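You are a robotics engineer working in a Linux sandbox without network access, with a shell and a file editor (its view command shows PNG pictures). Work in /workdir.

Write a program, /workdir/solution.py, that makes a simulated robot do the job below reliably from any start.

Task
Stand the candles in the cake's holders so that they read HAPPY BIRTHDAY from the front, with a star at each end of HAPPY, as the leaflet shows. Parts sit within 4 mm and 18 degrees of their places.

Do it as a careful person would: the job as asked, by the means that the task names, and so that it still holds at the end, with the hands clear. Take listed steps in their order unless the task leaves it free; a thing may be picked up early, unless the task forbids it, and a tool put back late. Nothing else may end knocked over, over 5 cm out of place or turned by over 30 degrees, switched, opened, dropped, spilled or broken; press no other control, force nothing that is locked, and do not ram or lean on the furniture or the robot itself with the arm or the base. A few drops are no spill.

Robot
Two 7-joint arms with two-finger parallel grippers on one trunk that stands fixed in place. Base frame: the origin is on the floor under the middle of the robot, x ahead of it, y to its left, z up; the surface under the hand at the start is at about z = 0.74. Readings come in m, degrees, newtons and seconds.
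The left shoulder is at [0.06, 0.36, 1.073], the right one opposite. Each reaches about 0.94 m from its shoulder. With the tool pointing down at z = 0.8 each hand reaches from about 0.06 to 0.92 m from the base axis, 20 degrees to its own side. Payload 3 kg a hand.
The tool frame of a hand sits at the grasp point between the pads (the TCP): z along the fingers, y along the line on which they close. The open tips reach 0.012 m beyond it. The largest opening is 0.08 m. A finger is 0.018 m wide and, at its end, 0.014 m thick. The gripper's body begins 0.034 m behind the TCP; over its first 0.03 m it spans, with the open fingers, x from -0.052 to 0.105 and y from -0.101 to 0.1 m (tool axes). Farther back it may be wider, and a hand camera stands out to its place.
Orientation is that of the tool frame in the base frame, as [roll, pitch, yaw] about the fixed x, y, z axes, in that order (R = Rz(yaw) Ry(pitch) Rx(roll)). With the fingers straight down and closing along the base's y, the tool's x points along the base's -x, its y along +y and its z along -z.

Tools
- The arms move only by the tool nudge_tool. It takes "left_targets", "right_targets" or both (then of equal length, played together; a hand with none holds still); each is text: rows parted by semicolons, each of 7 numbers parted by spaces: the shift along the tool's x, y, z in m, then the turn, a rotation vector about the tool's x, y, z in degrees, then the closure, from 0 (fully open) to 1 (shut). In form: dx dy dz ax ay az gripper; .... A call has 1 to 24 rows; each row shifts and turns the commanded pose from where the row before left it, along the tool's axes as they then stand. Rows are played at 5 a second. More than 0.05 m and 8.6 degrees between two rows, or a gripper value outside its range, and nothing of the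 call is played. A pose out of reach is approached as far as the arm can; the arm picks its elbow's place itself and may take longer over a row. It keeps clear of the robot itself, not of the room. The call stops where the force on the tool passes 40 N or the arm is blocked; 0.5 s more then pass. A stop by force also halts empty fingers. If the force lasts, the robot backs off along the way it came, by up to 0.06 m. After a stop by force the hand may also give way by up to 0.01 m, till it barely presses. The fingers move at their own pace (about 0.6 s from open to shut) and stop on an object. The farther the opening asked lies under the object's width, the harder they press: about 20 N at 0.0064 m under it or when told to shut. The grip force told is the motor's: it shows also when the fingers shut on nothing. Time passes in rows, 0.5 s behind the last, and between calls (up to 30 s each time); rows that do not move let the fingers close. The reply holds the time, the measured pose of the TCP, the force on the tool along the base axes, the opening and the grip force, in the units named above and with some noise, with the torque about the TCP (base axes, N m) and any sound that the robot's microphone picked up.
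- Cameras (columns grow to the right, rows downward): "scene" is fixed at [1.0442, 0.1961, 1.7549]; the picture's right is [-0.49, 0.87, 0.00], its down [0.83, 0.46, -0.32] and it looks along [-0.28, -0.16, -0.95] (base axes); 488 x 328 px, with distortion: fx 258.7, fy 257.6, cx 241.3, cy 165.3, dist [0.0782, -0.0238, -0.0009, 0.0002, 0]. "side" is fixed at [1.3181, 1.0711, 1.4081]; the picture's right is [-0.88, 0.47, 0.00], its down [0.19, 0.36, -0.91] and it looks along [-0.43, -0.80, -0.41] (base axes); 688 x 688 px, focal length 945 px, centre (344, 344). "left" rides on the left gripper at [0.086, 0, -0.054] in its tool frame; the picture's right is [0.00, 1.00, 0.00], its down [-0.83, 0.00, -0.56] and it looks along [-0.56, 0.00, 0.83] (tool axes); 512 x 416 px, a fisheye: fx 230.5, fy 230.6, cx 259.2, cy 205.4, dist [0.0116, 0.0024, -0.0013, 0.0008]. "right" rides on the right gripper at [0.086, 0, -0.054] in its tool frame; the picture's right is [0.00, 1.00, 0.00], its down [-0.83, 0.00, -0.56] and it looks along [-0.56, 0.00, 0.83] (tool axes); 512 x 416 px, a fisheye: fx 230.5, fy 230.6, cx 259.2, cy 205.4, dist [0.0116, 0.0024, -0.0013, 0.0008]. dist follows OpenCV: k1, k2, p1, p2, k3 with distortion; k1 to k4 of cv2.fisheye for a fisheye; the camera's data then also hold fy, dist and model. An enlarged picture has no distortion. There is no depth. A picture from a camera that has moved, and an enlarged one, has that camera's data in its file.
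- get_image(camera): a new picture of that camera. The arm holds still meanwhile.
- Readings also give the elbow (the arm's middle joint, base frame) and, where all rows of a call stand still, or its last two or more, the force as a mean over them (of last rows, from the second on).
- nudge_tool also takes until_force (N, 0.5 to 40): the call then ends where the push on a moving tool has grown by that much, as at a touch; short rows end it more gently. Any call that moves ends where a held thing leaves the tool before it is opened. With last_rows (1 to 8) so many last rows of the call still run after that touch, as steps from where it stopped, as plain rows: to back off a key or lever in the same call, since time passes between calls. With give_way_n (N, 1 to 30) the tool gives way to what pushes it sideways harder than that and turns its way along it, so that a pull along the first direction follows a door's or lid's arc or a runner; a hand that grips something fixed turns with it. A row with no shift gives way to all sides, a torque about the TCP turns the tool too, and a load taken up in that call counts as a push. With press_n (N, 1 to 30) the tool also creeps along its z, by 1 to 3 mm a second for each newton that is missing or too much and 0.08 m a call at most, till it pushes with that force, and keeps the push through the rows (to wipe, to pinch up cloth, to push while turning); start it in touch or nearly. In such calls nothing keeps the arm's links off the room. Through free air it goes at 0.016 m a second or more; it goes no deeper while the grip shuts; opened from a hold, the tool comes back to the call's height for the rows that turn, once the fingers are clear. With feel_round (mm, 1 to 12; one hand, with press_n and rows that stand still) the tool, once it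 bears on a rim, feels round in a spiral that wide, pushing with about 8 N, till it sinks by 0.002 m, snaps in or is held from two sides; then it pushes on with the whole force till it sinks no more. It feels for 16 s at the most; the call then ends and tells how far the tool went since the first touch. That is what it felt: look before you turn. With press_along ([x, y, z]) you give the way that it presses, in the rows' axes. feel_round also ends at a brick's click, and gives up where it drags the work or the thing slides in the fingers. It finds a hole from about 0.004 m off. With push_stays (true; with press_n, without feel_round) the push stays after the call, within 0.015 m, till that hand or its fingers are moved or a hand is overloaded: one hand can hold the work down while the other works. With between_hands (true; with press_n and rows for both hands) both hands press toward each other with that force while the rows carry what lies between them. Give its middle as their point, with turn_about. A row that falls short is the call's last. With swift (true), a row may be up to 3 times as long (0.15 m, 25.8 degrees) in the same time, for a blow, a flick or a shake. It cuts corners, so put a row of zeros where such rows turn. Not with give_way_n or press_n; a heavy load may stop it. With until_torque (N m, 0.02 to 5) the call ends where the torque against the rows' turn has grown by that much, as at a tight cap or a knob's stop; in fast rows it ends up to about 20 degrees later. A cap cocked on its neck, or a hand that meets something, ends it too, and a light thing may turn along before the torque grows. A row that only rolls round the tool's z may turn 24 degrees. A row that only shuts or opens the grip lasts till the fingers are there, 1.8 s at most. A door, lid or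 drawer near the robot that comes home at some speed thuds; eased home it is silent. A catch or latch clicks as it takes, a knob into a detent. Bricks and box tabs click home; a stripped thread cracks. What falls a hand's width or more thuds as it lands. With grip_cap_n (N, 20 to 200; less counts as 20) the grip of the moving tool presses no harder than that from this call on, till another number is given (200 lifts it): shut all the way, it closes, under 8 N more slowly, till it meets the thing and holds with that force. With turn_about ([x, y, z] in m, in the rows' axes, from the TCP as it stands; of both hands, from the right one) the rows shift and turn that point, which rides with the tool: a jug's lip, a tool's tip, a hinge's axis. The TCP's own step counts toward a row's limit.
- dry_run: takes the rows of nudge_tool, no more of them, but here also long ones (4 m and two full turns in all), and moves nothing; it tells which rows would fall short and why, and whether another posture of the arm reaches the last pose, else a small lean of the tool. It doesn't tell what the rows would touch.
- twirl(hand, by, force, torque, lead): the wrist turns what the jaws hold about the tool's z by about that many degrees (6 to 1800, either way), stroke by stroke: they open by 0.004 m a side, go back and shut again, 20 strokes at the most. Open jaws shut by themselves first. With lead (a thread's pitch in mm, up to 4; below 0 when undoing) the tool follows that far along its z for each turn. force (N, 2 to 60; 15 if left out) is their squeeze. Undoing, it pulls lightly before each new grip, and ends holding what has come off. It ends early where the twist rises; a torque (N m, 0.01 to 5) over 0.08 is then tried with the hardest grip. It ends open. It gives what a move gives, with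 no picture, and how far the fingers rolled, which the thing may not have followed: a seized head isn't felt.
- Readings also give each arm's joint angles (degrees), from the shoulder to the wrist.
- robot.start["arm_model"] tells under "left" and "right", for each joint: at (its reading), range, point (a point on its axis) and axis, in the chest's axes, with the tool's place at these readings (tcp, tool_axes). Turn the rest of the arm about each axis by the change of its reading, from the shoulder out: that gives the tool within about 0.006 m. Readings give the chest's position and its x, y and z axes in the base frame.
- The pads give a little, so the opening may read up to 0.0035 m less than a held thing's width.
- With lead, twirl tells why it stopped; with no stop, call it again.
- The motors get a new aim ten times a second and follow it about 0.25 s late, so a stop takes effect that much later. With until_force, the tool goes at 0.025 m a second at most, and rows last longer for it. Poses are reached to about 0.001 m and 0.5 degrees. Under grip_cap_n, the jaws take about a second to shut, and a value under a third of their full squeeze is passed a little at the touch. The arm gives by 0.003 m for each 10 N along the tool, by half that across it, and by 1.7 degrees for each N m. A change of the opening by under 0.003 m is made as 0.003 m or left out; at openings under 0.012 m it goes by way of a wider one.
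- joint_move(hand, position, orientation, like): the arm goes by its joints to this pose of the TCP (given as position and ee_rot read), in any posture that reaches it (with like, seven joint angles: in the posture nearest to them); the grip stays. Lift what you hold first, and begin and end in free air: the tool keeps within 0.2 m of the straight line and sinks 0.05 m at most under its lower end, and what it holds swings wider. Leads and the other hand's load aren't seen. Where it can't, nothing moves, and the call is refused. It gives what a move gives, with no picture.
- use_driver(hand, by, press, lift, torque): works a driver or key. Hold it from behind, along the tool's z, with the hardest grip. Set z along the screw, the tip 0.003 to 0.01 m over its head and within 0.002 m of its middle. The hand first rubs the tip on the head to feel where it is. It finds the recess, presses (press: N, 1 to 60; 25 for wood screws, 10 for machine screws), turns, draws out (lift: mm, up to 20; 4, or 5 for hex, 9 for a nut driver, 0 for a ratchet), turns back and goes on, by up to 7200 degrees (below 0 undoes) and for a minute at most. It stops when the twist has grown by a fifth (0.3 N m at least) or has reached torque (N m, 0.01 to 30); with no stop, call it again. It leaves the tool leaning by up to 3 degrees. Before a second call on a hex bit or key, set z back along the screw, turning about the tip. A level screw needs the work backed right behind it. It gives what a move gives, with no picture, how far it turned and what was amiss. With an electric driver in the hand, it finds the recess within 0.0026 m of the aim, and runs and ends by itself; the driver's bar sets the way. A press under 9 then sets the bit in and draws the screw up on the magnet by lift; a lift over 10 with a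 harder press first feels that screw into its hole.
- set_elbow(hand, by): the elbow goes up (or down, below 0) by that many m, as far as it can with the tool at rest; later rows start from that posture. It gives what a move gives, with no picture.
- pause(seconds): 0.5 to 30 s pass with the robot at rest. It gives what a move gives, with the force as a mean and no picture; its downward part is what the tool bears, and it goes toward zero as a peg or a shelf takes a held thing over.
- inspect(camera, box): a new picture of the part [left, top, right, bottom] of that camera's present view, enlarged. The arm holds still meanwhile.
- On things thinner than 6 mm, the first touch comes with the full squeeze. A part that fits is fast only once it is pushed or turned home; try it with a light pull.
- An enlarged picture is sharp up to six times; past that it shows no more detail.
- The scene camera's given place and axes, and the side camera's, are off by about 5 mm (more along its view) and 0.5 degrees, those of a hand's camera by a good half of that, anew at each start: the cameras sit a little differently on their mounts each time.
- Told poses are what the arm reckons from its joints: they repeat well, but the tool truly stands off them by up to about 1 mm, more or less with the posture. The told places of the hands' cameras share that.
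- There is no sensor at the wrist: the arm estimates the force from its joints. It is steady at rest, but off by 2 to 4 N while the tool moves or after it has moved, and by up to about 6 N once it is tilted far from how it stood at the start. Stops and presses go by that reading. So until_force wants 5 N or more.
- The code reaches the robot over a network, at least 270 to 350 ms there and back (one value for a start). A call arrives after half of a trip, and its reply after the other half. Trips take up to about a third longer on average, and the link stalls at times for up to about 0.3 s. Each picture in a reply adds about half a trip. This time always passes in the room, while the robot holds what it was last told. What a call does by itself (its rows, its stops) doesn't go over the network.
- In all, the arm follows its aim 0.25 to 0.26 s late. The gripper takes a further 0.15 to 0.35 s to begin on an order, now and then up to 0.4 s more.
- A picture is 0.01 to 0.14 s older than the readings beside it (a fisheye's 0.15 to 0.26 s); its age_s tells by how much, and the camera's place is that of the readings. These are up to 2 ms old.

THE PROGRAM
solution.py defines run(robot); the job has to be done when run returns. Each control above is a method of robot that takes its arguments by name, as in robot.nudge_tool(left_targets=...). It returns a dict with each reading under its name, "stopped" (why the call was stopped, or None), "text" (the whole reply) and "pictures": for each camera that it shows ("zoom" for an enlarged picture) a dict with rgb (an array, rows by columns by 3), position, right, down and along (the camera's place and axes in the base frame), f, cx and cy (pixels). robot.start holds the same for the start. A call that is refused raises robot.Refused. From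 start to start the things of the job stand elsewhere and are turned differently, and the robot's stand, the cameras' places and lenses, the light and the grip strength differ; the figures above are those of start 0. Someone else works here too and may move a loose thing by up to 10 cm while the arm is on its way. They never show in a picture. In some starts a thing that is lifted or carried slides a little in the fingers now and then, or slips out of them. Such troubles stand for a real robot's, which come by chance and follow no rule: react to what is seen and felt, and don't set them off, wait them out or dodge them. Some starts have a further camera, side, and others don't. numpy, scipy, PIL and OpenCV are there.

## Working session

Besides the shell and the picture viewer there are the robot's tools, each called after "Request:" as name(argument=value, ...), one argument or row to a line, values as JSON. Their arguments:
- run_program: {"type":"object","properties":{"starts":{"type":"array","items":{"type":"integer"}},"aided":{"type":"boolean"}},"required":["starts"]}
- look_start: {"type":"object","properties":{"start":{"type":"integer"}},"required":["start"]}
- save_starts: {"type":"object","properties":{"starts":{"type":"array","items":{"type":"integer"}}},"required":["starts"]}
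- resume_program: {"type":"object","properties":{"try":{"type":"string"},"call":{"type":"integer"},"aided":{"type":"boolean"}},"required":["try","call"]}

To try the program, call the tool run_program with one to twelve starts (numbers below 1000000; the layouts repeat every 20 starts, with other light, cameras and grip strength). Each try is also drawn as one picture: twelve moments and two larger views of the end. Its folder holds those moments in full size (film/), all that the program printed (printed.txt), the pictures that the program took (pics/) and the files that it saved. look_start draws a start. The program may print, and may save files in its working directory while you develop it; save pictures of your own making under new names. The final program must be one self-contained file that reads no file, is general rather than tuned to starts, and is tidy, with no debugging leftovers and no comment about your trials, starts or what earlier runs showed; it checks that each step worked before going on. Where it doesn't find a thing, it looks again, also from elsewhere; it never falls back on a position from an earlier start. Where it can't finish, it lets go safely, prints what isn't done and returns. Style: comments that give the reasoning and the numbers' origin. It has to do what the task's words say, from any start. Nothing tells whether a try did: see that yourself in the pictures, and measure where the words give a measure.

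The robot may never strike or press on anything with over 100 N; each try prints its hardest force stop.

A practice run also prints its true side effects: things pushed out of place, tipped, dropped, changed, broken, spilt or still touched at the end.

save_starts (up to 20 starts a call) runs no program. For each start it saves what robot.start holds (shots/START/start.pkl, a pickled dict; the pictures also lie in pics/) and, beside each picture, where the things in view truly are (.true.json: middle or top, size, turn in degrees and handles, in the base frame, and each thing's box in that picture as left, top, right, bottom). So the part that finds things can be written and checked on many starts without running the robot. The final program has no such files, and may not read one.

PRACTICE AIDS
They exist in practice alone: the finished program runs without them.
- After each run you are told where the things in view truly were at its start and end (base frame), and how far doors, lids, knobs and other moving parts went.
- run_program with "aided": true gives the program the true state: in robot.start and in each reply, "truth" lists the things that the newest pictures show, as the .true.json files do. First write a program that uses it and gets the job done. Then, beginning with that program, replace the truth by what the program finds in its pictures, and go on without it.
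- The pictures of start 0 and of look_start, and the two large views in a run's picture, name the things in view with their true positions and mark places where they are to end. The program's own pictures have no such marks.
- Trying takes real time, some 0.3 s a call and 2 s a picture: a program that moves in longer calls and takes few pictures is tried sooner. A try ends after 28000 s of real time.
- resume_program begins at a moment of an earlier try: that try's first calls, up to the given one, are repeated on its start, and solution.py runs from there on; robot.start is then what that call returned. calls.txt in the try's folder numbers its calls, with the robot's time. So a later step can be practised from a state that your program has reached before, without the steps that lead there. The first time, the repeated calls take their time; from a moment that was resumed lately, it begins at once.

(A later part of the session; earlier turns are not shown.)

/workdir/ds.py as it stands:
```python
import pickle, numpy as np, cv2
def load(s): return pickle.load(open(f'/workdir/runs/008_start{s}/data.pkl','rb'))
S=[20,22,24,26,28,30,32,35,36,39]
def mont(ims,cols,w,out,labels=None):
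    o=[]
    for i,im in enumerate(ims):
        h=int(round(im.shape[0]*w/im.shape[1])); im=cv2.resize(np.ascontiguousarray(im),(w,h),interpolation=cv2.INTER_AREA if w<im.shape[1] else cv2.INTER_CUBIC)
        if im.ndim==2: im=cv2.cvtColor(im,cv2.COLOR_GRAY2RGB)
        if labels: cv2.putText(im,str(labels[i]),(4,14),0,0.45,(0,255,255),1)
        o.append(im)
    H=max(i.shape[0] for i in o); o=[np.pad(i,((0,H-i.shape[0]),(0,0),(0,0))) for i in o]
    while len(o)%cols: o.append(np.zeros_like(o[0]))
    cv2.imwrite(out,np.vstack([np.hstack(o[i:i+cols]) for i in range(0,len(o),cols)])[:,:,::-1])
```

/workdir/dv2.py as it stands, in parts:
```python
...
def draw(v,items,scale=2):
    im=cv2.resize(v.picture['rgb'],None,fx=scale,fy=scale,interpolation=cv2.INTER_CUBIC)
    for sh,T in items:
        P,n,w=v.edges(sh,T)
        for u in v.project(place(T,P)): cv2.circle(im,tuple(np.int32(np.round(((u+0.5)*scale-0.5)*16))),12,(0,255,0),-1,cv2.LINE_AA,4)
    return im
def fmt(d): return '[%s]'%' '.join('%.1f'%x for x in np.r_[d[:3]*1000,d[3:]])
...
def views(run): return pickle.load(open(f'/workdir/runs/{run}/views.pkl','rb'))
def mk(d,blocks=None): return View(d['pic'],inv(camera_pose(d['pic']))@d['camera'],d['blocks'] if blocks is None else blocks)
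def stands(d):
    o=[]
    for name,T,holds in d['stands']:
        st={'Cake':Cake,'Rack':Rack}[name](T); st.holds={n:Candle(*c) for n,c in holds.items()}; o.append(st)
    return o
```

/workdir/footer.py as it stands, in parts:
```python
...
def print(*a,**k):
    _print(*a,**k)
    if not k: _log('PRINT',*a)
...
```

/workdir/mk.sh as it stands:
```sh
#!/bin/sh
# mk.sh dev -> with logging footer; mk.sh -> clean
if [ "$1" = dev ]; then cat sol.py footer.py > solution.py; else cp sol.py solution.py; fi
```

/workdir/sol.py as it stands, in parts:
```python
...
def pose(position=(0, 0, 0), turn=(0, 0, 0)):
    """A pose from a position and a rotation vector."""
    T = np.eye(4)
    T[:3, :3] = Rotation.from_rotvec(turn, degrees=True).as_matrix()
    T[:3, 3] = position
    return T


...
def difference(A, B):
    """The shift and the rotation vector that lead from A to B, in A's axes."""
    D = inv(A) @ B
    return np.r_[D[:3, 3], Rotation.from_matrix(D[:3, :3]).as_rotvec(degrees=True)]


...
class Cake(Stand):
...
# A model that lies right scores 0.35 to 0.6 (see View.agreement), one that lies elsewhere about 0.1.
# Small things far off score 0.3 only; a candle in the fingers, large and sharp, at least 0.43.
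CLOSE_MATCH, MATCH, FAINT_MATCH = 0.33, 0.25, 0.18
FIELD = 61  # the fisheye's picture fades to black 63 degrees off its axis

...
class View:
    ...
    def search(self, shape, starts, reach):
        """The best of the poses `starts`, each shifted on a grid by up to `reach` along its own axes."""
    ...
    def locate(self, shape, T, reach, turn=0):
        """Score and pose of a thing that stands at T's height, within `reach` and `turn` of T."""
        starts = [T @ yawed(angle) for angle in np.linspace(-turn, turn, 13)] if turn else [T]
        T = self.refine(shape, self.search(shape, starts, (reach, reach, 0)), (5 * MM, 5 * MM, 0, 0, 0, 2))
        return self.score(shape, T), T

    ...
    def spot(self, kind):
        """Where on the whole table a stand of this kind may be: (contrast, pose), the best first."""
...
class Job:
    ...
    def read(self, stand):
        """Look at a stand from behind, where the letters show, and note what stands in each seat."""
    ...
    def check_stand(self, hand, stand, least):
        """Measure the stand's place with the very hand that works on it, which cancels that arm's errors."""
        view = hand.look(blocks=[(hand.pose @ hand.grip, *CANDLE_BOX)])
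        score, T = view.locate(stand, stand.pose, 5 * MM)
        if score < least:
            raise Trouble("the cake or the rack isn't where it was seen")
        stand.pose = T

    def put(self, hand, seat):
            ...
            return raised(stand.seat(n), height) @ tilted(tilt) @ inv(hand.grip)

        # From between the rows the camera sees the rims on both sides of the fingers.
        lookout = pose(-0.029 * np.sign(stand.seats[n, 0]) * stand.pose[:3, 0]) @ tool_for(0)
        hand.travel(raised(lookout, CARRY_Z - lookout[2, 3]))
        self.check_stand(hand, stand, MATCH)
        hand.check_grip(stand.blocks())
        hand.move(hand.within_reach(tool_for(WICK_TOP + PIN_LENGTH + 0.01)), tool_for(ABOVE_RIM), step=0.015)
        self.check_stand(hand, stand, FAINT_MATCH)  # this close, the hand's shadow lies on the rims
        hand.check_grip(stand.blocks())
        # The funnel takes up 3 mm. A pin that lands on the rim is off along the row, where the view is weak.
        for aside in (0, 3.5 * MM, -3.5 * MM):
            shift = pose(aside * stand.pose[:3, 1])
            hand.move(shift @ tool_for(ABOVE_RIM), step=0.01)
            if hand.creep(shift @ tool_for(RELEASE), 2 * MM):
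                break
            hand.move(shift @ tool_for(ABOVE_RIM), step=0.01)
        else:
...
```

View /workdir/my/a.png

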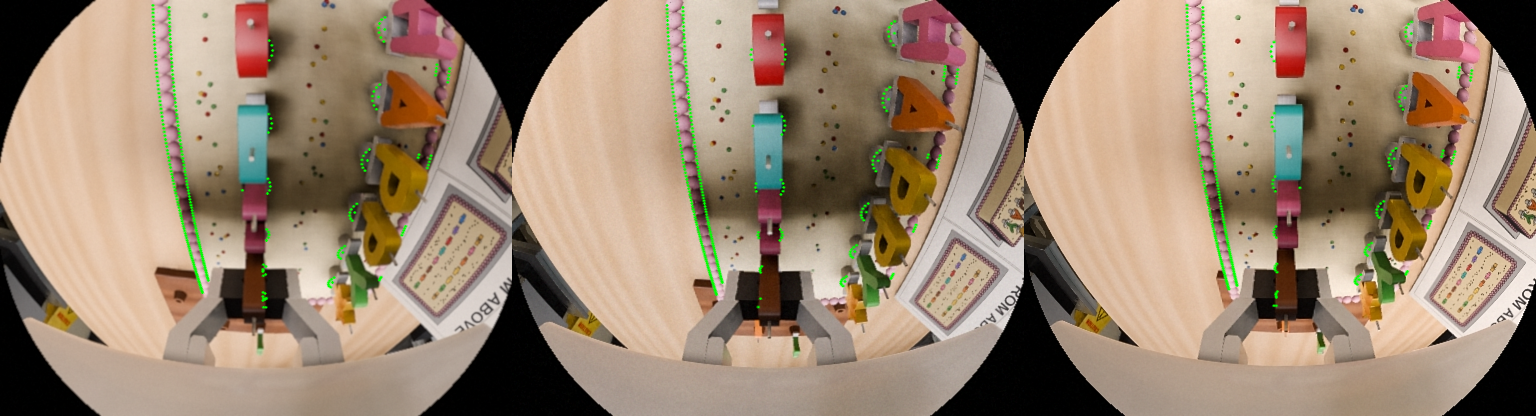

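```bash
cd /workdir && python3 - <<'EOF'
s=open('sol.py').read()
def rep(a,b):
    global s
    assert s.count(a)==1,(s.count(a),a)
    s=s.replace(a,b)
rep('''        self.check_stand(hand, stand, FAINT_MATCH)  # this close, the hand's shadow lies on the rims
''','''        self.check_stand(hand, stand, 0.15)  # from down here, the candles that stand hide most of the rims
''')
rep('''# Small things far off score 0.3 only; a candle in the fingers, large and sharp, at least 0.43.
CLOSE_MATCH, MATCH, FAINT_MATCH = 0.33, 0.25, 0.18
''','''# Small things far off score 0.3 only; a candle in the fingers, large and sharp, 0.4 or more.
CLOSE_MATCH, MATCH, FAINT_MATCH = 0.3, 0.25, 0.18
''')
open('sol.py','w').write(s)
EOF
./mk.sh dev; python3 -c "import solution"; rm -f log.txt
```

```text
(no output)
```

Request:
run_program(
  starts=[200,202,204,210,4321,90417,512733,77786,3049,651,888888,12355],
)

```text
start 200: the program ran to its end; ended at 776 s after 373 calls; force stops 0; side effects: none; picture: runs/018_start200/film.png
truly, at the start (base frame, m): birthday cake middle [0.738, 0.096, 0.779], turned 90.0 degrees; star candle middle [0.679, 0.39, 0.778], turned 90.0 degrees; letter h candle middle [0.733, -0.19, 0.778], turned 90.0 degrees; letter a candle middle [0.787, 0.322, 0.778], turned 90.0 degrees; letter p candle middle [0.787, -0.122, 0.778], turned 90.0 degrees; letter p candle middle [0.679, 0.322, 0.778], turned 90.0 degrees; letter y candle middle [0.679, -0.19, 0.778], turned 90.0 degrees; star candle middle [0.841, -0.122, 0.778], turned 90.0 degrees; letter b candle middle [0.841, 0.322, 0.778], turned 90.0 degrees; letter i candle middle [0.787, -0.19, 0.778], turned 90.0 degrees; letter r candle middle [0.733, 0.322, 0.778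], turned 90.0 degrees; letter t candle middle [0.679, -0.122, 0.778], turned 90.0 degrees; letter h candle middle [0.787, 0.39, 0.778], turned 90.0 degrees; letter d candle middle [0.841, -0.19, 0.778], turned 90.0 degrees; letter a candle middle [0.733, -0.122, 0.778], turned 90.0 degrees; letter y candle middle [0.733, 0.39, 0.778], turned 90.0 degrees
truly, at the end (base frame, m): birthday cake middle [0.738, 0.096, 0.779], turned 90.0 degrees; star candle middle [0.709, 0.189, 0.83], turned 90.0 degrees; letter h candle middle [0.708, 0.035, 0.83], turned 90.0 degrees; letter a candle middle [0.766, 0.174, 0.83], turned 90.0 degrees; letter p candle middle [0.709, 0.096, 0.83], turned 90.0 degrees; letter p candle middle [0.708, 0.127, 0.83], turned 91.0 degrees; letter y candle middle [0.708, 0.159, 0.83], turned 89.0 degrees; star candle middle [0.708, 0.004, 0.83], turned 91.0 degrees; letter b candle middle [0.766, -0.012, 0.83], turned 89.0 degrees; letter i candle middle [0.766, 0.019, 0.83], turned 90.0 degrees; letter r candle middle [0.766, 0.05, 0.83], turned 90.0 degrees; letter t candle middle [0.766, 0.081, 0.83], turned 90.0 degrees; letter h candle middle [0.767, 0.112, 0.83], turned 90.0 degrees; letter d candle middle [0.766, 0.143, 0.83], turned 90.0 degrees; letter a candle middle [0.708, 0.066, 0.83], turned 89.0 degrees; letter y candle middle [0.767, 0.205, 0.83], turned 90.0 degrees
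The cake reads HAPPY BIRTHDAY.

start 202: the program ran to its end; ended at 684 s after 355 calls; force stops 0; side effects: none; picture: runs/018_start202/film.png
truly, at the start (base frame, m): birthday cake middle [0.731, 0.102, 0.779], turned 86.0 degrees; star candle middle [0.623, 0.389, 0.778], turned 92.0 degrees; letter h candle middle [0.683, -0.19, 0.778], turned 90.0 degrees; letter a candle middle [0.733, 0.324, 0.778], turned 92.0 degrees; letter p candle middle [0.737, -0.122, 0.778], turned 90.0 degrees; letter p candle middle [0.625, 0.321, 0.778], turned 92.0 degrees; letter y candle middle [0.629, -0.19, 0.778], turned 90.0 degrees; star candle middle [0.791, -0.122, 0.778], turned 90.0 degrees; letter b candle middle [0.787, 0.325, 0.778], turned 92.0 degrees; letter i candle middle [0.737, -0.19, 0.778], turned 90.0 degrees; letter r candle middle [0.679, 0.322, 0.778], turned 92.0 degrees; letter t candle middle [0.629, -0.122, 0.778], turned 90.0 degrees; letter h candle middle [0.731, 0.392, 0.778], turned 92.0 degrees; letter d candle middle [0.791, -0.19, 0.778], turned 90.0 degrees; letter a candle middle [0.683, -0.122, 0.778], turned 90.0 degrees; letter y candle middle [0.677, 0.39, 0.778], turned 92.0 degrees
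truly, at the end (base frame, m): birthday cake middle [0.731, 0.102, 0.779], turned 86.0 degrees; star candle middle [0.708, 0.197, 0.83], turned 86.0 degrees; letter h candle middle [0.697, 0.043, 0.83], turned 85.0 degrees; letter a candle middle [0.765, 0.178, 0.83], turned 86.0 degrees; letter p candle middle [0.701, 0.104, 0.83], turned 85.0 degrees; letter p candle middle [0.704, 0.135, 0.83], turned 87.0 degrees; letter y candle middle [0.706, 0.166, 0.83], turned 85.0 degrees; star candle middle [0.695, 0.012, 0.83], turned 86.0 degrees; letter b candle middle [0.751, -0.007, 0.83], turned 86.0 degrees; letter i candle middle [0.754, 0.023, 0.83], turned 86.0 degrees; letter r candle middle [0.756, 0.054, 0.83], turned 86.0 degrees; letter t candle middle [0.758, 0.085, 0.83], turned 86.0 degrees; letter h candle middle [0.76, 0.116, 0.83], turned 85.0 degrees; letter d candle middle [0.763, 0.147, 0.83], turned 86.0 degrees; letter a candle middle [0.699, 0.074, 0.83], turned 85.0 degrees; letter y candle middle [0.767, 0.209, 0.83], turned 87.0 degrees
The cake reads HAPPY BIRTHDAY.

start 204: the program ran to its end; ended at 663 s after 354 calls; force stops 0; side effects: none; picture: runs/018_start204/film.png
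truly, at the start (base frame, m): birthday cake middle [0.702, 0.091, 0.779], turned 91.0 degrees; star candle middle [0.629, 0.39, 0.778], turned 90.0 degrees; letter h candle middle [0.683, -0.19, 0.778], turned 90.0 degrees; letter a candle middle [0.737, 0.322, 0.778], turned 90.0 degrees; letter p candle middle [0.737, -0.122, 0.778], turned 90.0 degrees; letter p candle middle [0.629, 0.322, 0.778], turned 90.0 degrees; letter y candle middle [0.629, -0.19, 0.778], turned 90.0 degrees; star candle middle [0.791, -0.122, 0.778], turned 90.0 degrees; letter b candle middle [0.791, 0.322, 0.778], turned 90.0 degrees; letter i candle middle [0.737, -0.19, 0.778], turned 90.0 degrees; letter r candle middle [0.683, 0.322, 0.778], turned 90.0 degrees; letter t candle middle [0.629, -0.122, 0.778], turned 90.0 degrees; letter h candle middle [0.737, 0.39, 0.778], turned 90.0 degrees; letter d candle middle [0.791, -0.19, 0.778], turned 90.0 degrees; letter a candle middle [0.683, -0.122, 0.778], turned 90.0 degrees; letter y candle middle [0.683, 0.39, 0.778], turned 90.0 degrees
truly, at the end (base frame, m): birthday cake middle [0.701, 0.09, 0.779], turned 91.0 degrees; star candle middle [0.669, 0.182, 0.83], turned 91.0 degrees; letter h candle middle [0.673, 0.028, 0.83], turned 92.0 degrees; letter a candle middle [0.727, 0.168, 0.83], turned 91.0 degrees; letter p candle middle [0.671, 0.09, 0.83], turned 92.0 degrees; letter p candle middle [0.67, 0.121, 0.83], turned 93.0 degrees; letter y candle middle [0.67, 0.151, 0.83], turned 92.0 degrees; star candle middle [0.673, -0.003, 0.83], turned 91.0 degrees; letter b candle middle [0.732, -0.017, 0.83], turned 90.0 degrees; letter i candle middle [0.731, 0.013, 0.83], turned 91.0 degrees; letter r candle middle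 [0.73, 0.045, 0.83], turned 91.0 degrees; letter t candle middle [0.73, 0.076, 0.83], turned 91.0 degrees; letter h candle middle [0.729, 0.107, 0.83], turned 91.0 degrees; letter d candle middle [0.728, 0.137, 0.83], turned 91.0 degrees; letter a candle middle [0.672, 0.059, 0.83], turned 92.0 degrees; letter y candle middle [0.727, 0.199, 0.83], turned 92.0 degrees
The cake reads HAPPY BIRTHDAY.

start 210: the program ran to its end; ended at 821 s after 395 calls; force stops 0; side effects: none; picture: runs/018_start210/film.png
truly, at the start (base frame, m): birthday cake middle [0.765, -0.06, 0.779], turned 91.0 degrees; star candle middle [0.679, 0.24, 0.778], turned 90.0 degrees; letter h candle middle [0.733, -0.34, 0.778], turned 90.0 degrees; letter a candle middle [0.787, 0.172, 0.778], turned 90.0 degrees; letter p candle middle [0.787, -0.272, 0.778], turned 90.0 degrees; letter p candle middle [0.679, 0.172, 0.778], turned 90.0 degrees; letter y candle middle [0.679, -0.34, 0.778], turned 90.0 degrees; star candle middle [0.841, -0.272, 0.778], turned 90.0 degrees; letter b candle middle [0.841, 0.172, 0.778], turned 90.0 degrees; letter i candle middle [0.787, -0.34, 0.778], turned 90.0 degrees; letter r candle middle [0.733, 0.172, 0.778], turned 90.0 degrees; letter t candle middle [0.679, -0.272, 0.778], turned 90.0 degrees; letter h candle middle [0.787, 0.24, 0.778], turned 90.0 degrees; letter d candle middle [0.841, -0.34, 0.778], turned 90.0 degrees; letter a candle middle [0.733, -0.272, 0.778], turned 90.0 degrees; letter y candle middle [0.733, 0.24, 0.778], turned 90.0 degrees
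truly, at the end (base frame, m): birthday cake middle [0.765, -0.06, 0.779], turned 91.0 degrees; star candle middle [0.733, 0.032, 0.83], turned 91.0 degrees; letter h candle middle [0.735, -0.123, 0.83], turned 91.0 degrees; letter a candle middle [0.791, 0.018, 0.83], turned 91.0 degrees; letter p candle middle [0.735, -0.061, 0.83], turned 91.0 degrees; letter p candle middle [0.734, -0.03, 0.83], turned 92.0 degrees; letter y candle middle [0.734, 0.001, 0.83], turned 91.0 degrees; star candle middle [0.736, -0.154, 0.83], turned 91.0 degrees; letter b candle middle [0.794, -0.169, 0.83], turned 91.0 degrees; letter i candle middle [0.794, -0.137, 0.83], turned 91.0 degrees; letter r candle middle [0.793, -0.106, 0.83], turned 90.0 degrees; letter t candle middle [0.793, -0.075, 0.83], turned 91.0 degrees; letter h candle middle [0.792, -0.044, 0.83], turned 91.0 degrees; letter d candle middle [0.792, -0.013, 0.83], turned 91.0 degrees; letter a candle middle [0.735, -0.092, 0.83], turned 91.0 degrees; letter y candle middle [0.791, 0.049, 0.83], turned 91.0 degrees
The cake reads HAPPY BIRTHDAY.

start 4321: the program ran to its end; ended at 688 s after 337 calls; force stops 0; side effects: none; picture: runs/018_start4321/film.png
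truly, at the start (base frame, m): birthday cake middle [0.623, 0.001, 0.779], turned 92.0 degrees; star candle middle [0.529, 0.29, 0.778], turned 90.0 degrees; letter h candle middle [0.583, -0.29, 0.778], turned 90.0 degrees; letter a candle middle [0.637, 0.222, 0.778], turned 90.0 degrees; letter p candle middle [0.637, -0.222, 0.778], turned 90.0 degrees; letter p candle middle [0.529, 0.222, 0.778], turned 90.0 degrees; letter y candle middle [0.529, -0.29, 0.778], turned 90.0 degrees; star candle middle [0.691, -0.222, 0.778], turned 90.0 degrees; letter b candle middle [0.691, 0.222, 0.778], turned 90.0 degrees; letter i candle middle [0.637, -0.29, 0.778], turned 90.0 degrees; letter r candle middle [0.583, 0.222, 0.778], turned 90.0 degrees; letter t candle middle [0.529, -0.222, 0.778], turned 90.0 degrees; letter h candle middle [0.637, 0.29, 0.778], turned 90.0 degrees; letter d candle middle [0.691, -0.29, 0.778], turned 90.0 degrees; letter a candle middle [0.583, -0.222, 0.778], turned 90.0 degrees; letter y candle middle [0.583, 0.29, 0.778], turned 90.0 degrees
truly, at the end (base frame, m): birthday cake middle [0.623, 0.001, 0.779], turned 92.0 degrees; star candle middle [0.59, 0.092, 0.83], turned 92.0 degrees; letter h candle middle [0.596, -0.062, 0.83], turned 92.0 degrees; letter a candle middle [0.648, 0.079, 0.83], turned 92.0 degrees; letter p candle middle [0.593, -0.001, 0.83], turned 91.0 degrees; letter p candle middle [0.592, 0.03, 0.83], turned 92.0 degrees; letter y candle middle [0.591, 0.061, 0.83], turned 92.0 degrees; star candle middle [0.597, -0.093, 0.83], turned 92.0 degrees; letter b candle middle [0.655, -0.106, 0.83], turned 92.0 degrees; letter i candle middle [0.654, -0.075, 0.83], turned 92.0 degrees; letter r candle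 middle [0.653, -0.044, 0.83], turned 93.0 degrees; letter t candle middle [0.652, -0.014, 0.83], turned 92.0 degrees; letter h candle middle [0.651, 0.018, 0.83], turned 92.0 degrees; letter d candle middle [0.649, 0.049, 0.83], turned 92.0 degrees; letter a candle middle [0.595, -0.031, 0.83], turned 92.0 degrees; letter y candle middle [0.647, 0.111, 0.83], turned 92.0 degrees
The cake reads HAPPY BIRTHDAY.

start 90417: the program ran to its end; ended at 644 s after 337 calls; force stops 0; side effects: none; picture: runs/018_start90417/film.png
truly, at the start (base frame, m): birthday cake middle [0.686, 0.045, 0.779], turned 87.0 degrees; star candle middle [0.629, 0.34, 0.778], turned 90.0 degrees; letter h candle middle [0.683, -0.24, 0.778], turned 90.0 degrees; letter a candle middle [0.737, 0.272, 0.778], turned 90.0 degrees; letter p candle middle [0.737, -0.172, 0.778], turned 90.0 degrees; letter p candle middle [0.629, 0.272, 0.778], turned 90.0 degrees; letter y candle middle [0.629, -0.24, 0.778], turned 90.0 degrees; star candle middle [0.791, -0.172, 0.778], turned 90.0 degrees; letter b candle middle [0.791, 0.272, 0.778], turned 90.0 degrees; letter i candle middle [0.737, -0.24, 0.778], turned 90.0 degrees; letter r candle middle [0.683, 0.272, 0.778], turned 90.0 degrees; letter t candle middle [0.629, -0.172, 0.778], turned 90.0 degrees; letter h candle middle [0.737, 0.34, 0.778], turned 90.0 degrees; letter d candle middle [0.791, -0.24, 0.778], turned 90.0 degrees; letter a candle middle [0.683, -0.172, 0.778], turned 90.0 degrees; letter y candle middle [0.683, 0.34, 0.778], turned 90.0 degrees
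truly, at the end (base frame, m): birthday cake middle [0.686, 0.045, 0.779], turned 87.0 degrees; star candle middle [0.66, 0.139, 0.83], turned 87.0 degrees; letter h candle middle [0.653, -0.015, 0.83], turned 88.0 degrees; letter a candle middle [0.717, 0.121, 0.83], turned 88.0 degrees; letter p candle middle [0.656, 0.046, 0.83], turned 88.0 degrees; letter p candle middle [0.657, 0.077, 0.83], turned 87.0 degrees; letter y candle middle [0.659, 0.108, 0.83], turned 88.0 degrees; star candle middle [0.651, -0.046, 0.83], turned 88.0 degrees; letter b candle middle [0.708, -0.064, 0.83], turned 88.0 degrees; letter i candle middle [0.71, -0.033, 0.83], turned 88.0 degrees; letter r candle middle [0.711, -0.002, 0.83], turned 87.0 degrees; letter t candle middle [0.713, 0.029, 0.83], turned 87.0 degrees; letter h candle middle [0.714, 0.06, 0.83], turned 87.0 degrees; letter d candle middle [0.716, 0.09, 0.83], turned 87.0 degrees; letter a candle middle [0.654, 0.015, 0.83], turned 88.0 degrees; letter y candle middle [0.718, 0.153, 0.83], turned 87.0 degrees
The cake reads HAPPY BIRTHDAY.

start 512733: the program ran to its end; ended at 668 s after 337 calls; force stops 0; side effects: none; picture: runs/018_start512733/film.png
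truly, at the start (base frame, m): birthday cake middle [0.601, -0.006, 0.779], turned 92.0 degrees; star candle middle [0.529, 0.29, 0.778], turned 90.0 degrees; letter h candle middle [0.583, -0.29, 0.778], turned 90.0 degrees; letter a candle middle [0.637, 0.222, 0.778], turned 90.0 degrees; letter p candle middle [0.637, -0.222, 0.778], turned 90.0 degrees; letter p candle middle [0.529, 0.222, 0.778], turned 90.0 degrees; letter y candle middle [0.529, -0.29, 0.778], turned 90.0 degrees; star candle middle [0.691, -0.222, 0.778], turned 90.0 degrees; letter b candle middle [0.691, 0.222, 0.778], turned 90.0 degrees; letter i candle middle [0.637, -0.29, 0.778], turned 90.0 degrees; letter r candle middle [0.583, 0.222, 0.778], turned 90.0 degrees; letter t candle middle [0.529, -0.222, 0.778], turned 90.0 degrees; letter h candle middle [0.637, 0.29, 0.778], turned 90.0 degrees; letter d candle middle [0.691, -0.29, 0.778], turned 90.0 degrees; letter a candle middle [0.583, -0.222, 0.778], turned 90.0 degrees; letter y candle middle [0.583, 0.29, 0.778], turned 90.0 degrees
truly, at the end (base frame, m): birthday cake middle [0.601, -0.006, 0.779], turned 92.0 degrees; star candle middle [0.568, 0.085, 0.83], turned 92.0 degrees; letter h candle middle [0.573, -0.069, 0.83], turned 92.0 degrees; letter a candle middle [0.626, 0.072, 0.83], turned 92.0 degrees; letter p candle middle [0.571, -0.008, 0.83], turned 92.0 degrees; letter p candle middle [0.57, 0.023, 0.83], turned 92.0 degrees; letter y candle middle [0.569, 0.054, 0.83], turned 92.0 degrees; star candle middle [0.574, -0.1, 0.83], turned 92.0 degrees; letter b candle middle [0.632, -0.114, 0.83], turned 92.0 degrees; letter i candle middle [0.631, -0.083, 0.83], turned 92.0 degrees; letter r candle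 middle [0.63, -0.052, 0.83], turned 92.0 degrees; letter t candle middle [0.629, -0.021, 0.83], turned 91.0 degrees; letter h candle middle [0.628, 0.01, 0.83], turned 92.0 degrees; letter d candle middle [0.627, 0.041, 0.83], turned 91.0 degrees; letter a candle middle [0.572, -0.038, 0.83], turned 92.0 degrees; letter y candle middle [0.625, 0.103, 0.83], turned 92.0 degrees
The cake reads HAPPY BIRTHDAY.

start 77786: the program ran to its end; ended at 669 s after 336 calls; force stops 0; side effects: none; picture: runs/018_start77786/film.png
truly, at the start (base frame, m): birthday cake middle [0.645, -0.052, 0.779], turned 92.0 degrees; star candle middle [0.579, 0.24, 0.778], turned 90.0 degrees; letter h candle middle [0.633, -0.34, 0.778], turned 90.0 degrees; letter a candle middle [0.687, 0.172, 0.778], turned 90.0 degrees; letter p candle middle [0.687, -0.272, 0.778], turned 90.0 degrees; letter p candle middle [0.579, 0.172, 0.778], turned 90.0 degrees; letter y candle middle [0.579, -0.34, 0.778], turned 90.0 degrees; star candle middle [0.741, -0.272, 0.778], turned 90.0 degrees; letter b candle middle [0.741, 0.172, 0.778], turned 90.0 degrees; letter i candle middle [0.687, -0.34, 0.778], turned 90.0 degrees; letter r candle middle [0.633, 0.172, 0.778], turned 90.0 degrees; letter t candle middle [0.579, -0.272, 0.778], turned 90.0 degrees; letter h candle middle [0.687, 0.24, 0.778], turned 90.0 degrees; letter d candle middle [0.741, -0.34, 0.778], turned 90.0 degrees; letter a candle middle [0.633, -0.272, 0.778], turned 90.0 degrees; letter y candle middle [0.633, 0.24, 0.778], turned 90.0 degrees
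truly, at the end (base frame, m): birthday cake middle [0.645, -0.053, 0.779], turned 92.0 degrees; star candle middle [0.613, 0.039, 0.83], turned 91.0 degrees; letter h candle middle [0.617, -0.115, 0.83], turned 91.0 degrees; letter a candle middle [0.671, 0.025, 0.83], turned 92.0 degrees; letter p candle middle [0.615, -0.054, 0.83], turned 92.0 degrees; letter p candle middle [0.615, -0.022, 0.83], turned 91.0 degrees; letter y candle middle [0.613, 0.009, 0.83], turned 92.0 degrees; star candle middle [0.618, -0.146, 0.83], turned 92.0 degrees; letter b candle middle [0.676, -0.16, 0.83], turned 92.0 degrees; letter i candle middle [0.675, -0.13, 0.83], turned 92.0 degrees; letter r candle middle [0.675, -0.098, 0.83], turned 92.0 degrees; letter t candle middle [0.674, -0.067, 0.83], turned 91.0 degrees; letter h candle middle [0.673, -0.036, 0.83], turned 92.0 degrees; letter d candle middle [0.672, -0.005, 0.83], turned 91.0 degrees; letter a candle middle [0.616, -0.084, 0.83], turned 92.0 degrees; letter y candle middle [0.67, 0.057, 0.83], turned 91.0 degrees
The cake reads HAPPY BIRTHDAY.

start 3049: the program ran to its end; ended at 655 s after 337 calls; force stops 0; side effects: none; picture: runs/018_start3049/film.png
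truly, at the start (base frame, m): birthday cake middle [0.625, 0.001, 0.779], turned 91.0 degrees; star candle middle [0.529, 0.282, 0.778], turned 90.0 degrees; letter h candle middle [0.578, -0.285, 0.778], turned 87.0 degrees; letter a candle middle [0.636, 0.214, 0.778], turned 90.0 degrees; letter p candle middle [0.635, -0.219, 0.778], turned 87.0 degrees; letter p candle middle [0.528, 0.214, 0.778], turned 90.0 degrees; letter y candle middle [0.524, -0.282, 0.778], turned 87.0 degrees; star candle middle [0.689, -0.221, 0.778], turned 87.0 degrees; letter b candle middle [0.69, 0.213, 0.778], turned 90.0 degrees; letter i candle middle [0.632, -0.287, 0.778], turned 87.0 degrees; letter r candle middle [0.582, 0.214, 0.778], turned 90.0 degrees; letter t candle middle [0.527, -0.214, 0.778], turned 87.0 degrees; letter h candle middle [0.637, 0.281, 0.778], turned 90.0 degrees; letter d candle middle [0.686, -0.289, 0.778], turned 87.0 degrees; letter a candle middle [0.581, -0.217, 0.778], turned 87.0 degrees; letter y candle middle [0.583, 0.282, 0.778], turned 90.0 degrees
truly, at the end (base frame, m): birthday cake middle [0.625, 0.001, 0.779], turned 91.0 degrees; star candle middle [0.594, 0.093, 0.83], turned 91.0 degrees; letter h candle middle [0.596, -0.062, 0.83], turned 90.0 degrees; letter a candle middle [0.652, 0.079, 0.83], turned 91.0 degrees; letter p candle middle [0.595, 0.0, 0.83], turned 91.0 degrees; letter p candle middle [0.595, 0.031, 0.83], turned 92.0 degrees; letter y candle middle [0.595, 0.062, 0.83], turned 92.0 degrees; star candle middle [0.597, -0.093, 0.83], turned 91.0 degrees; letter b candle middle [0.655, -0.107, 0.83], turned 91.0 degrees; letter i candle middle [0.654, -0.076, 0.83], turned 90.0 degrees; letter r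 candle middle [0.654, -0.045, 0.83], turned 91.0 degrees; letter t candle middle [0.654, -0.015, 0.83], turned 92.0 degrees; letter h candle middle [0.653, 0.016, 0.83], turned 90.0 degrees; letter d candle middle [0.653, 0.048, 0.83], turned 90.0 degrees; letter a candle middle [0.596, -0.031, 0.83], turned 91.0 degrees; letter y candle middle [0.651, 0.109, 0.83], turned 91.0 degrees
The cake reads HAPPY BIRTHDAY.

start 651: the program ran to its end; ended at 693 s after 336 calls; force stops 0; side effects: none; picture: runs/018_start651/film.png
truly, at the start (base frame, m): birthday cake middle [0.573, -0.053, 0.779], turned 89.0 degrees; star candle middle [0.529, 0.24, 0.778], turned 90.0 degrees; letter h candle middle [0.582, -0.34, 0.778], turned 89.0 degrees; letter a candle middle [0.637, 0.172, 0.778], turned 90.0 degrees; letter p candle middle [0.638, -0.273, 0.778], turned 89.0 degrees; letter p candle middle [0.529, 0.172, 0.778], turned 90.0 degrees; letter y candle middle [0.528, -0.339, 0.778], turned 89.0 degrees; star candle middle [0.692, -0.274, 0.778], turned 89.0 degrees; letter b candle middle [0.691, 0.172, 0.778], turned 90.0 degrees; letter i candle middle [0.636, -0.341, 0.778], turned 89.0 degrees; letter r candle middle [0.583, 0.172, 0.778], turned 90.0 degrees; letter t candle middle [0.53, -0.271, 0.778], turned 89.0 degrees; letter h candle middle [0.637, 0.24, 0.778], turned 90.0 degrees; letter d candle middle [0.69, -0.342, 0.778], turned 89.0 degrees; letter a candle middle [0.584, -0.272, 0.778], turned 89.0 degrees; letter y candle middle [0.583, 0.24, 0.778], turned 90.0 degrees
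truly, at the end (base frame, m): birthday cake middle [0.573, -0.053, 0.779], turned 89.0 degrees; star candle middle [0.544, 0.04, 0.83], turned 89.0 degrees; letter h candle middle [0.542, -0.114, 0.83], turned 88.0 degrees; letter a candle middle [0.602, 0.024, 0.83], turned 89.0 degrees; letter p candle middle [0.543, -0.053, 0.83], turned 89.0 degrees; letter p candle middle [0.543, -0.022, 0.83], turned 89.0 degrees; letter y candle middle [0.544, 0.009, 0.83], turned 88.0 degrees; star candle middle [0.541, -0.145, 0.83], turned 89.0 degrees; letter b candle middle [0.598, -0.162, 0.83], turned 89.0 degrees; letter i candle middle [0.599, -0.131, 0.83], turned 90.0 degrees; letter r candle middle [0.599, -0.1, 0.83], turned 89.0 degrees; letter t candle middle [0.6, -0.069, 0.83], turned 89.0 degrees; letter h candle middle [0.601, -0.038, 0.83], turned 89.0 degrees; letter d candle middle [0.602, -0.007, 0.83], turned 88.0 degrees; letter a candle middle [0.542, -0.084, 0.83], turned 89.0 degrees; letter y candle middle [0.602, 0.055, 0.83], turned 89.0 degrees
The cake reads HAPPY BIRTHDAY.

start 888888: the program ran to its end; ended at 671 s after 336 calls; force stops 0; side effects: none; picture: runs/018_start888888/film.png
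truly, at the start (base frame, m): birthday cake middle [0.601, -0.098, 0.779], turned 84.0 degrees; star candle middle [0.529, 0.19, 0.778], turned 90.0 degrees; letter h candle middle [0.583, -0.39, 0.778], turned 90.0 degrees; letter a candle middle [0.637, 0.122, 0.778], turned 90.0 degrees; letter p candle middle [0.637, -0.322, 0.778], turned 90.0 degrees; letter p candle middle [0.529, 0.122, 0.778], turned 90.0 degrees; letter y candle middle [0.529, -0.39, 0.778], turned 90.0 degrees; star candle middle [0.691, -0.322, 0.778], turned 90.0 degrees; letter b candle middle [0.691, 0.122, 0.778], turned 90.0 degrees; letter i candle middle [0.637, -0.39, 0.778], turned 90.0 degrees; letter r candle middle [0.583, 0.122, 0.778], turned 90.0 degrees; letter t candle middle [0.529, -0.322, 0.778], turned 90.0 degrees; letter h candle middle [0.637, 0.19, 0.778], turned 90.0 degrees; letter d candle middle [0.691, -0.39, 0.778], turned 90.0 degrees; letter a candle middle [0.583, -0.322, 0.778], turned 90.0 degrees; letter y candle middle [0.583, 0.19, 0.778], turned 90.0 degrees
truly, at the end (base frame, m): birthday cake middle [0.601, -0.098, 0.779], turned 84.0 degrees; star candle middle [0.581, -0.002, 0.83], turned 84.0 degrees; letter h candle middle [0.564, -0.157, 0.83], turned 84.0 degrees; letter a candle middle [0.637, -0.024, 0.83], turned 84.0 degrees; letter p candle middle [0.571, -0.095, 0.83], turned 84.0 degrees; letter p candle middle [0.575, -0.064, 0.83], turned 85.0 degrees; letter y candle middle [0.578, -0.033, 0.83], turned 84.0 degrees; star candle middle [0.561, -0.187, 0.83], turned 84.0 degrees; letter b candle middle [0.617, -0.209, 0.83], turned 83.0 degrees; letter i candle middle [0.62, -0.178, 0.83], turned 84.0 degrees; letter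 r candle middle [0.624, -0.147, 0.83], turned 83.0 degrees; letter t candle middle [0.627, -0.117, 0.83], turned 84.0 degrees; letter h candle middle [0.63, -0.085, 0.83], turned 84.0 degrees; letter d candle middle [0.634, -0.055, 0.83], turned 83.0 degrees; letter a candle middle [0.568, -0.126, 0.83], turned 84.0 degrees; letter y candle middle [0.64, 0.007, 0.83], turned 84.0 degrees
The cake reads HAPPY BIRTHDAY.

start 12355: the program ran to its end; ended at 657 s after 337 calls; force stops 0; side effects: none; picture: runs/018_start12355/film.png
truly, at the start (base frame, m): birthday cake middle [0.577, 0.003, 0.779], turned 94.0 degrees; star candle middle [0.529, 0.29, 0.778], turned 90.0 degrees; letter h candle middle [0.583, -0.29, 0.778], turned 90.0 degrees; letter a candle middle [0.637, 0.222, 0.778], turned 90.0 degrees; letter p candle middle [0.637, -0.222, 0.778], turned 90.0 degrees; letter p candle middle [0.529, 0.222, 0.778], turned 90.0 degrees; letter y candle middle [0.529, -0.29, 0.778], turned 90.0 degrees; star candle middle [0.691, -0.222, 0.778], turned 90.0 degrees; letter b candle middle [0.691, 0.222, 0.778], turned 90.0 degrees; letter i candle middle [0.637, -0.29, 0.778], turned 90.0 degrees; letter r candle middle [0.583, 0.222, 0.778], turned 90.0 degrees; letter t candle middle [0.529, -0.222, 0.778], turned 90.0 degrees; letter h candle middle [0.637, 0.29, 0.778], turned 90.0 degrees; letter d candle middle [0.691, -0.29, 0.778], turned 90.0 degrees; letter a candle middle [0.583, -0.222, 0.778], turned 90.0 degrees; letter y candle middle [0.583, 0.29, 0.778], turned 90.0 degrees
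truly, at the end (base frame, m): birthday cake middle [0.576, 0.004, 0.779], turned 94.0 degrees; star candle middle [0.54, 0.094, 0.83], turned 93.0 degrees; letter h candle middle [0.55, -0.06, 0.83], turned 94.0 degrees; letter a candle middle [0.599, 0.083, 0.83], turned 94.0 degrees; letter p candle middle [0.547, 0.002, 0.83], turned 94.0 degrees; letter p candle middle [0.544, 0.032, 0.83], turned 94.0 degrees; letter y candle middle [0.543, 0.063, 0.83], turned 95.0 degrees; star candle middle [0.553, -0.091, 0.83], turned 93.0 degrees; letter b candle middle [0.611, -0.103, 0.83], turned 94.0 degrees; letter i candle middle [0.61, -0.072, 0.83], turned 93.0 degrees; letter r candle middle [0.607, -0.041, 0.83], turned 93.0 degrees; letter t candle middle [0.606, -0.01, 0.83], turned 94.0 degrees; letter h candle middle [0.603, 0.021, 0.83], turned 93.0 degrees; letter d candle middle [0.601, 0.052, 0.83], turned 94.0 degrees; letter a candle middle [0.548, -0.029, 0.83], turned 94.0 degrees; letter y candle middle [0.597, 0.114, 0.83], turned 94.0 degrees
The cake reads HAPPY BIRTHDAY.
```

```bash
cd /workdir && ./mk.sh && python3 summ.py 018 | grep -v "find . 0\|LEG" | cut -c1-170
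```

```text
018_start12355 legs 15 find 0.49 stand 0.27 firm 0.43 askew+0.07 far 0.41  656.8 c337 end 123 pics, real 614 s cpu 84
      605.4 c314   grip askew 0.51 slid 0.51 firm 0.51 [-0.1 -0.5 -2.2 -0.3 0.2 -0.2]  w 0.0077
018_start200 legs 16 find 0.40 stand 0.26 firm 0.48 askew+0.03 far 0.27  776.2 c373 end 136 pics, real 744 s cpu 128
018_start202 legs 16 find 0.44 stand 0.36 firm 0.49 askew+0.03 far 0.37  683.5 c355 end 130 pics, real 654 s cpu 90
      539.8 c275   stand 0.40 [-3.2 3.3 0.0 0.0 0.0 0.2]
018_start204 legs 16 find 0.46 stand 0.31 firm 0.46 askew+0.04 far 0.4  662.8 c354 end 130 pics, real 644 s cpu 96
      338.8 c164   grip askew 0.58 slid 0.58 firm 0.58 [0.3 0.9 -5.3 -0.1 -0.3 -0.2]  w 0.0076
018_start210 legs 17 find 0.45 stand 0.27 firm 0.49 askew+0.07 far 0.15  821.3 c395 end 144 pics, real 752 s cpu 129
      134.2 c40 read Rack False [309.3 -60.7 766.0 0.0 0.0 0.4] 0.15 {} pic 14
018_start3049 legs 15 find 0.48 stand 0.24 firm 0.48 askew+0.06 far 0.33  654.7 c337 end 123 pics, real 657 s cpu 93
018_start4321 legs 15 find 0.46 stand 0.28 firm 0.49 askew+0.04 far 0.33  688.3 c337 end 123 pics, real 658 s cpu 92
018_start512733 legs 15 find 0.45 stand 0.29 firm 0.49 askew+0.05 far 0.37  667.5 c337 end 123 pics, real 656 s cpu 93
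      517.4 c258   grip askew 0.51 slid 0.53 firm 0.53 [-0.1 -0.2 -2.7 0.5 0.1 0.1]  w 0.0077
018_start651 legs 15 find 0.44 stand 0.28 firm 0.50 askew+0.06 far 0.38  693.2 c336 end 123 pics, real 665 s cpu 92
018_start77786 legs 15 find 0.47 stand 0.29 firm 0.50 askew+0.05 far 0.4  668.8 c336 end 123 pics, real 655 s cpu 93
      316.4 c144   grip askew 0.60 slid 0.60 firm 0.60 [-0.0 0.2 -2.5 -0.1 0.1 -0.1]  w 0.0078
018_start888888 legs 15 find 0.46 stand 0.27 firm 0.48 askew+0.05 far 0.37  670.8 c336 end 123 pics, real 675 s cpu 95
      516.1 c257   grip askew 0.49 slid 0.52 firm 0.52 [-0.2 -0.4 -3.6 0.9 0.3 -0.4]  w 0.0078
018_start90417 legs 15 find 0.44 stand 0.29 firm 0.48 askew+0.03 far 0.34  643.8 c337 end 123 pics, real 633 s cpu 93
```

```bash
cd /workdir && grep -E "read|cake " runs/018_start210/log.txt | cut -c1-100; cat > u17.py <<'EOF'
import re,glob,numpy as np
from collections import defaultdict
D=defaultdict(list)
for f in sorted(glob.glob('/workdir/runs/01[45678]*/log.txt')):
    for l in open(f):
        m=re.search(r'c(\d+) cake True (\d\.\d+)',l)
        if m: D['find_cake '+('start' if int(m.group(1))<30 else 'later')].append((float(m.group(2)),f.split('/')[-2],int(m.group(1))))
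        m=re.search(r'c(\d+) read (\w+) True \[.*?\] (\d\.\d+)',l)
        if m: D['read '+m.group(2)+(' start' if int(m.group(1))<50 else ' later')].append((float(m.group(3)),f.split('/')[-2],int(m.group(1))))
for k,L in D.items(): L.sort(); print(k,len(L),'median',L[len(L)//2][0],L[:4])
EOF
python3 u17.py; cat u9.py | head -40
```

```text
  32.5 c13 cake True 0.40 [763.7 -62.9 818.0 0.0 0.0 1.1]
  57.8 c22 calib left [-0.7 1.0 -6.6 0.1 -0.0 0.2] cake [0.6 2.6 0.0 0.0 0.0 -0.3]
  82.1 c31 calib right [1.2 4.2 1.4 0.3 -0.5 0.5] cake [0.8 -0.2 0.0 0.0 0.0 -0.5]
  91.4 c34 read Cake True [763.6 -58.9 818.0 0.0 0.0 0.8] 0.40 {} pic 12
 117.1 c37 read Rack True [759.7 207.7 766.0 0.0 0.0 0.1] 0.62 {0: 'P 0.3 0', 1: 'R 0.5 -1', 2: 'A 1
 134.2 c40 read Rack False [309.3 -60.7 766.0 0.0 0.0 0.4] 0.15 {} pic 14
 143.4 c43 read Rack True [760.2 -308.2 766.0 0.0 0.0 -0.4] 0.53 {0: 'Y 1.3 0', 1: 'H 1.2 0', 2: 'I 
 747.5 c377 cake True 0.28 [764.0 -18.7 818.0 0.0 0.0 0.9]
 756.6 c380 read Cake True [762.9 -21.0 818.0 0.0 0.0 0.8] 0.27 {} pic 139
 781.3 c383 read Rack True [759.1 209.1 766.0 0.0 0.0 -0.6] 0.62 {} pic 140
 811.8 c392 cake True 0.30 [756.5 -78.8 818.0 0.0 0.0 0.4]
 821.3 c395 read Cake True [763.6 -58.7 818.0 0.0 0.0 0.8] 0.35 {0: '* 1.0 1', 1: 'H 1.0 -0', 2: 'A 
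 821.3 c395 PRINT The cake reads HAPPY BIRTHDAY.
find_cake start 34 median 0.38 [(0.31, '016_start114', 13), (0.31, '016_start118', 13), (0.31, '016_start124', 13), (0.32, '015_start103', 13)]
read Cake start 34 median 0.41 [(0.37, '014_start42', 35), (0.37, '017_start65', 34), (0.37, '018_start90417', 34), (0.38, '015_start108', 35)]
read Rack start 68 median 0.58 [(0.3, '016_start130', 40), (0.5, '016_start114', 41), (0.51, '016_start112', 40), (0.51, '018_start200', 41)]
find_cake later 48 median 0.4 [(0.27, '018_start200', 370), (0.28, '018_start210', 377), (0.29, '014_start40', 353), (0.3, '014_start42', 352)]
read Cake later 48 median 0.4 [(0.27, '018_start210', 380), (0.32, '014_start40', 356), (0.32, '018_start200', 355), (0.35, '018_start210', 395)]
read Rack later 27 median 0.57 [(0.54, '017_start61', 146), (0.55, '017_start61', 102), (0.55, '017_start65', 99), (0.55, '017_start65', 143)]
# far-view regression: spot -> locate, find_cake zoom, read
from dv2 import *
import sys, util
from dv import true_racks
rng=np.random.default_rng(0)
def truth_stands(run):
    s=int(run.split('start')[1])%20; return true_racks(util.truth(s))
def read(v,st):
    out={};best_empty=0
    for n in range(len(st.seats)):
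        S_=[]
        for (k,sh),turn in product(CANDLES.items(),(0,180)):
            E=st.seat(n,turn)
            if v.has_colour(sh,E) and (turn==0 or k in 'BDPR'): S_.append((round(v.locate(sh,E,4*MM)[0],2),k+'r'*(turn>0)))
        out[n]=sorted(S_)[::-1][:2]
    return out
for run in sys.argv[1:]:
    V=views(run); C,RK=truth_stands(run); print(run); o={'wide':[], 'top':[], 'cake':[], 'rack':[]}; nread=0
    for d in V:
        if d['size'] is None and d['pose'][2,3]>1.05 and len(o['wide'])<6:
            v=mk(d); sp=v.spot(Cake); e=difference(C,sp[0][1]) if sp else np.zeros(6); t='%d,%d,%d'%(e[0]*1000,e[1]*1000,e[5])
            for sc,T in sorted([v.locate(Rack(T),T,0.02,9) for _,T in v.spot(Rack)[:6]],key=lambda x:-x[0])[:3]:
                e=min((difference(R,T) for R in RK),key=lambda e:norm(e[:2])); t+=' %.2f'%sc+('(%d,%d,%d)'%(e[0]*1000,e[1]*1000,e[5]) if norm(e[:2])<0.03 else 'X')
            o['wide'].append(t)
        if d['size'] in (0.29,0.34):
            R=min([C,*RK],key=lambda R:norm(R[:2,3]-d['at'][:2]))
            if norm(R[:2,3]-d['at'][:2])>0.03: continue
            key='top' if d['size']>0.3 else 'cake' if R is C else 'rack'
            if len(o[key])>=8 and d['call']<V[-12]['call']: continue
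            v=mk(d); st=(Cake if R is C else Rack)(R@pose((*rng.uniform(-.01,.01,2),0),(0,0,rng.uniform(-4,4))))
            sc,T=v.locate(st,st.pose,*((0.025,9) if key=='top' else (0.02,6))); e=difference(R,T); o[key].append('%.2f(%.0f,%.0f,%.1f)'%(sc,e[0]*1000,e[1]*1000,e[5]))
            if key!='top' and (len(o[key])<=(1 if key=='cake' else 2) or d['call']>=V[-3]['call']):
                st.pose=T; print('    ',key,' '.join('/'.join('%s%.2f'%(k,s) for s,k in r).replace('0.','.') or '-' for r in read(v,st).values()))
    for k in o: print('  ',k,' | '.join(o[k]))
```

```bash
cd /workdir && grep -E "read Rack" runs/016_start130/log.txt | cut -c1-250; cat > u18.py <<'EOF'
from dv2 import *
from PIL import Image
ims=[]
def fit(im): return cv2.resize(im,(int(im.shape[1]*400/im.shape[0]),400))
V=views('018_start210'); print([(d['call'],d['hand'],d['size']) for d in V if 370<d['call']<381])
for d in V:
    if 370<d['call']<378:
        v=mk(d)
        if d['size'] is None:
            sp=v.spot(Cake); print(d['call'],[(round(c,3),fmt(difference(np.eye(4),T))) for c,T in sp[:3]])
            if d['hand']=='right': ims.append(fit(draw(v,[(Cake(T),T) for c,T in sp[:1]],1)))
        else:
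            st=stands(d)[0]; print(d['at']); T0=pose(d['at']); 
            for reach in (0.025,0.06):
                sc,T=v.locate(st,T0,reach,9); print(reach,round(sc,2),fmt(difference(np.eye(4),T)))
            ims.append(fit(draw(v,[(st,T)],1)))
V=views('016_start130'); i=[i for i,d in enumerate(V) if d['size']==0.29 and d['call']==39][0]; d=V[i]; v=mk(d); print(d['at'])
st=stands(V[i+1])[-1]; ims.append(fit(draw(v,[(st,st.pose)],1)))
Image.fromarray(np.hstack(ims)).save('my/a.png')
EOF
python3 u18.py
```

```text
 128.4 c37 read Rack True [760.4 206.6 766.0 0.0 0.0 -0.3] 0.62 {0: 'P 0.3 -0', 1: 'R 0.5 -0', 2: 'A 0.8 -0', 3: 'B 0.9 -0', 4: '* 0.5 -0', 5: 'Y 0.6 -0', 6: 'H 0.6 0'} pic 13
 144.0 c40 read Rack True [760.1 -259.7 766.0 0.0 0.0 0.4] 0.30 {} pic 14
 211.8 c55 read Rack True [760.0 206.7 766.0 0.0 0.0 -0.3] 0.62 {0: 'P 0.3 0', 1: 'R 0.5 -1', 2: 'A 0.9 -1', 3: 'B 1.0 -0', 4: '* 0.5 -0', 5: 'Y 0.5 -0', 6: 'H 0.5 0'} pic 19
 226.2 c58 read Rack True [760.2 -304.9 766.0 0.0 0.0 0.1] 0.56 {0: 'Y 0.8 0', 1: 'H 0.7 0', 2: 'I 0.8 0', 3: 'D 1.2 -0', 4: 'T 0.7 0', 5: 'A 0.7 1', 6: 'P 0.8 1', 7: '* 1.4 0'} pic 20
[(373, 'right', 0.34), (376, 'left', 0.34), (379, 'left', 0.29)]
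[ 0.744 -0.142  0.818]
0.025 0.16 [765.4 -119.3 818.0 0.0 0.0 0.3]
0.06 0.26 [765.2 -89.8 818.0 0.0 0.0 0.4]
[ 0.74  -0.006  0.818]
0.025 0.28 [764.0 -18.7 818.0 0.0 0.0 0.9]
0.06 0.48 [764.7 -60.0 818.0 0.0 0.0 1.0]
[ 0.76168872 -0.26573051  0.766     ]
```

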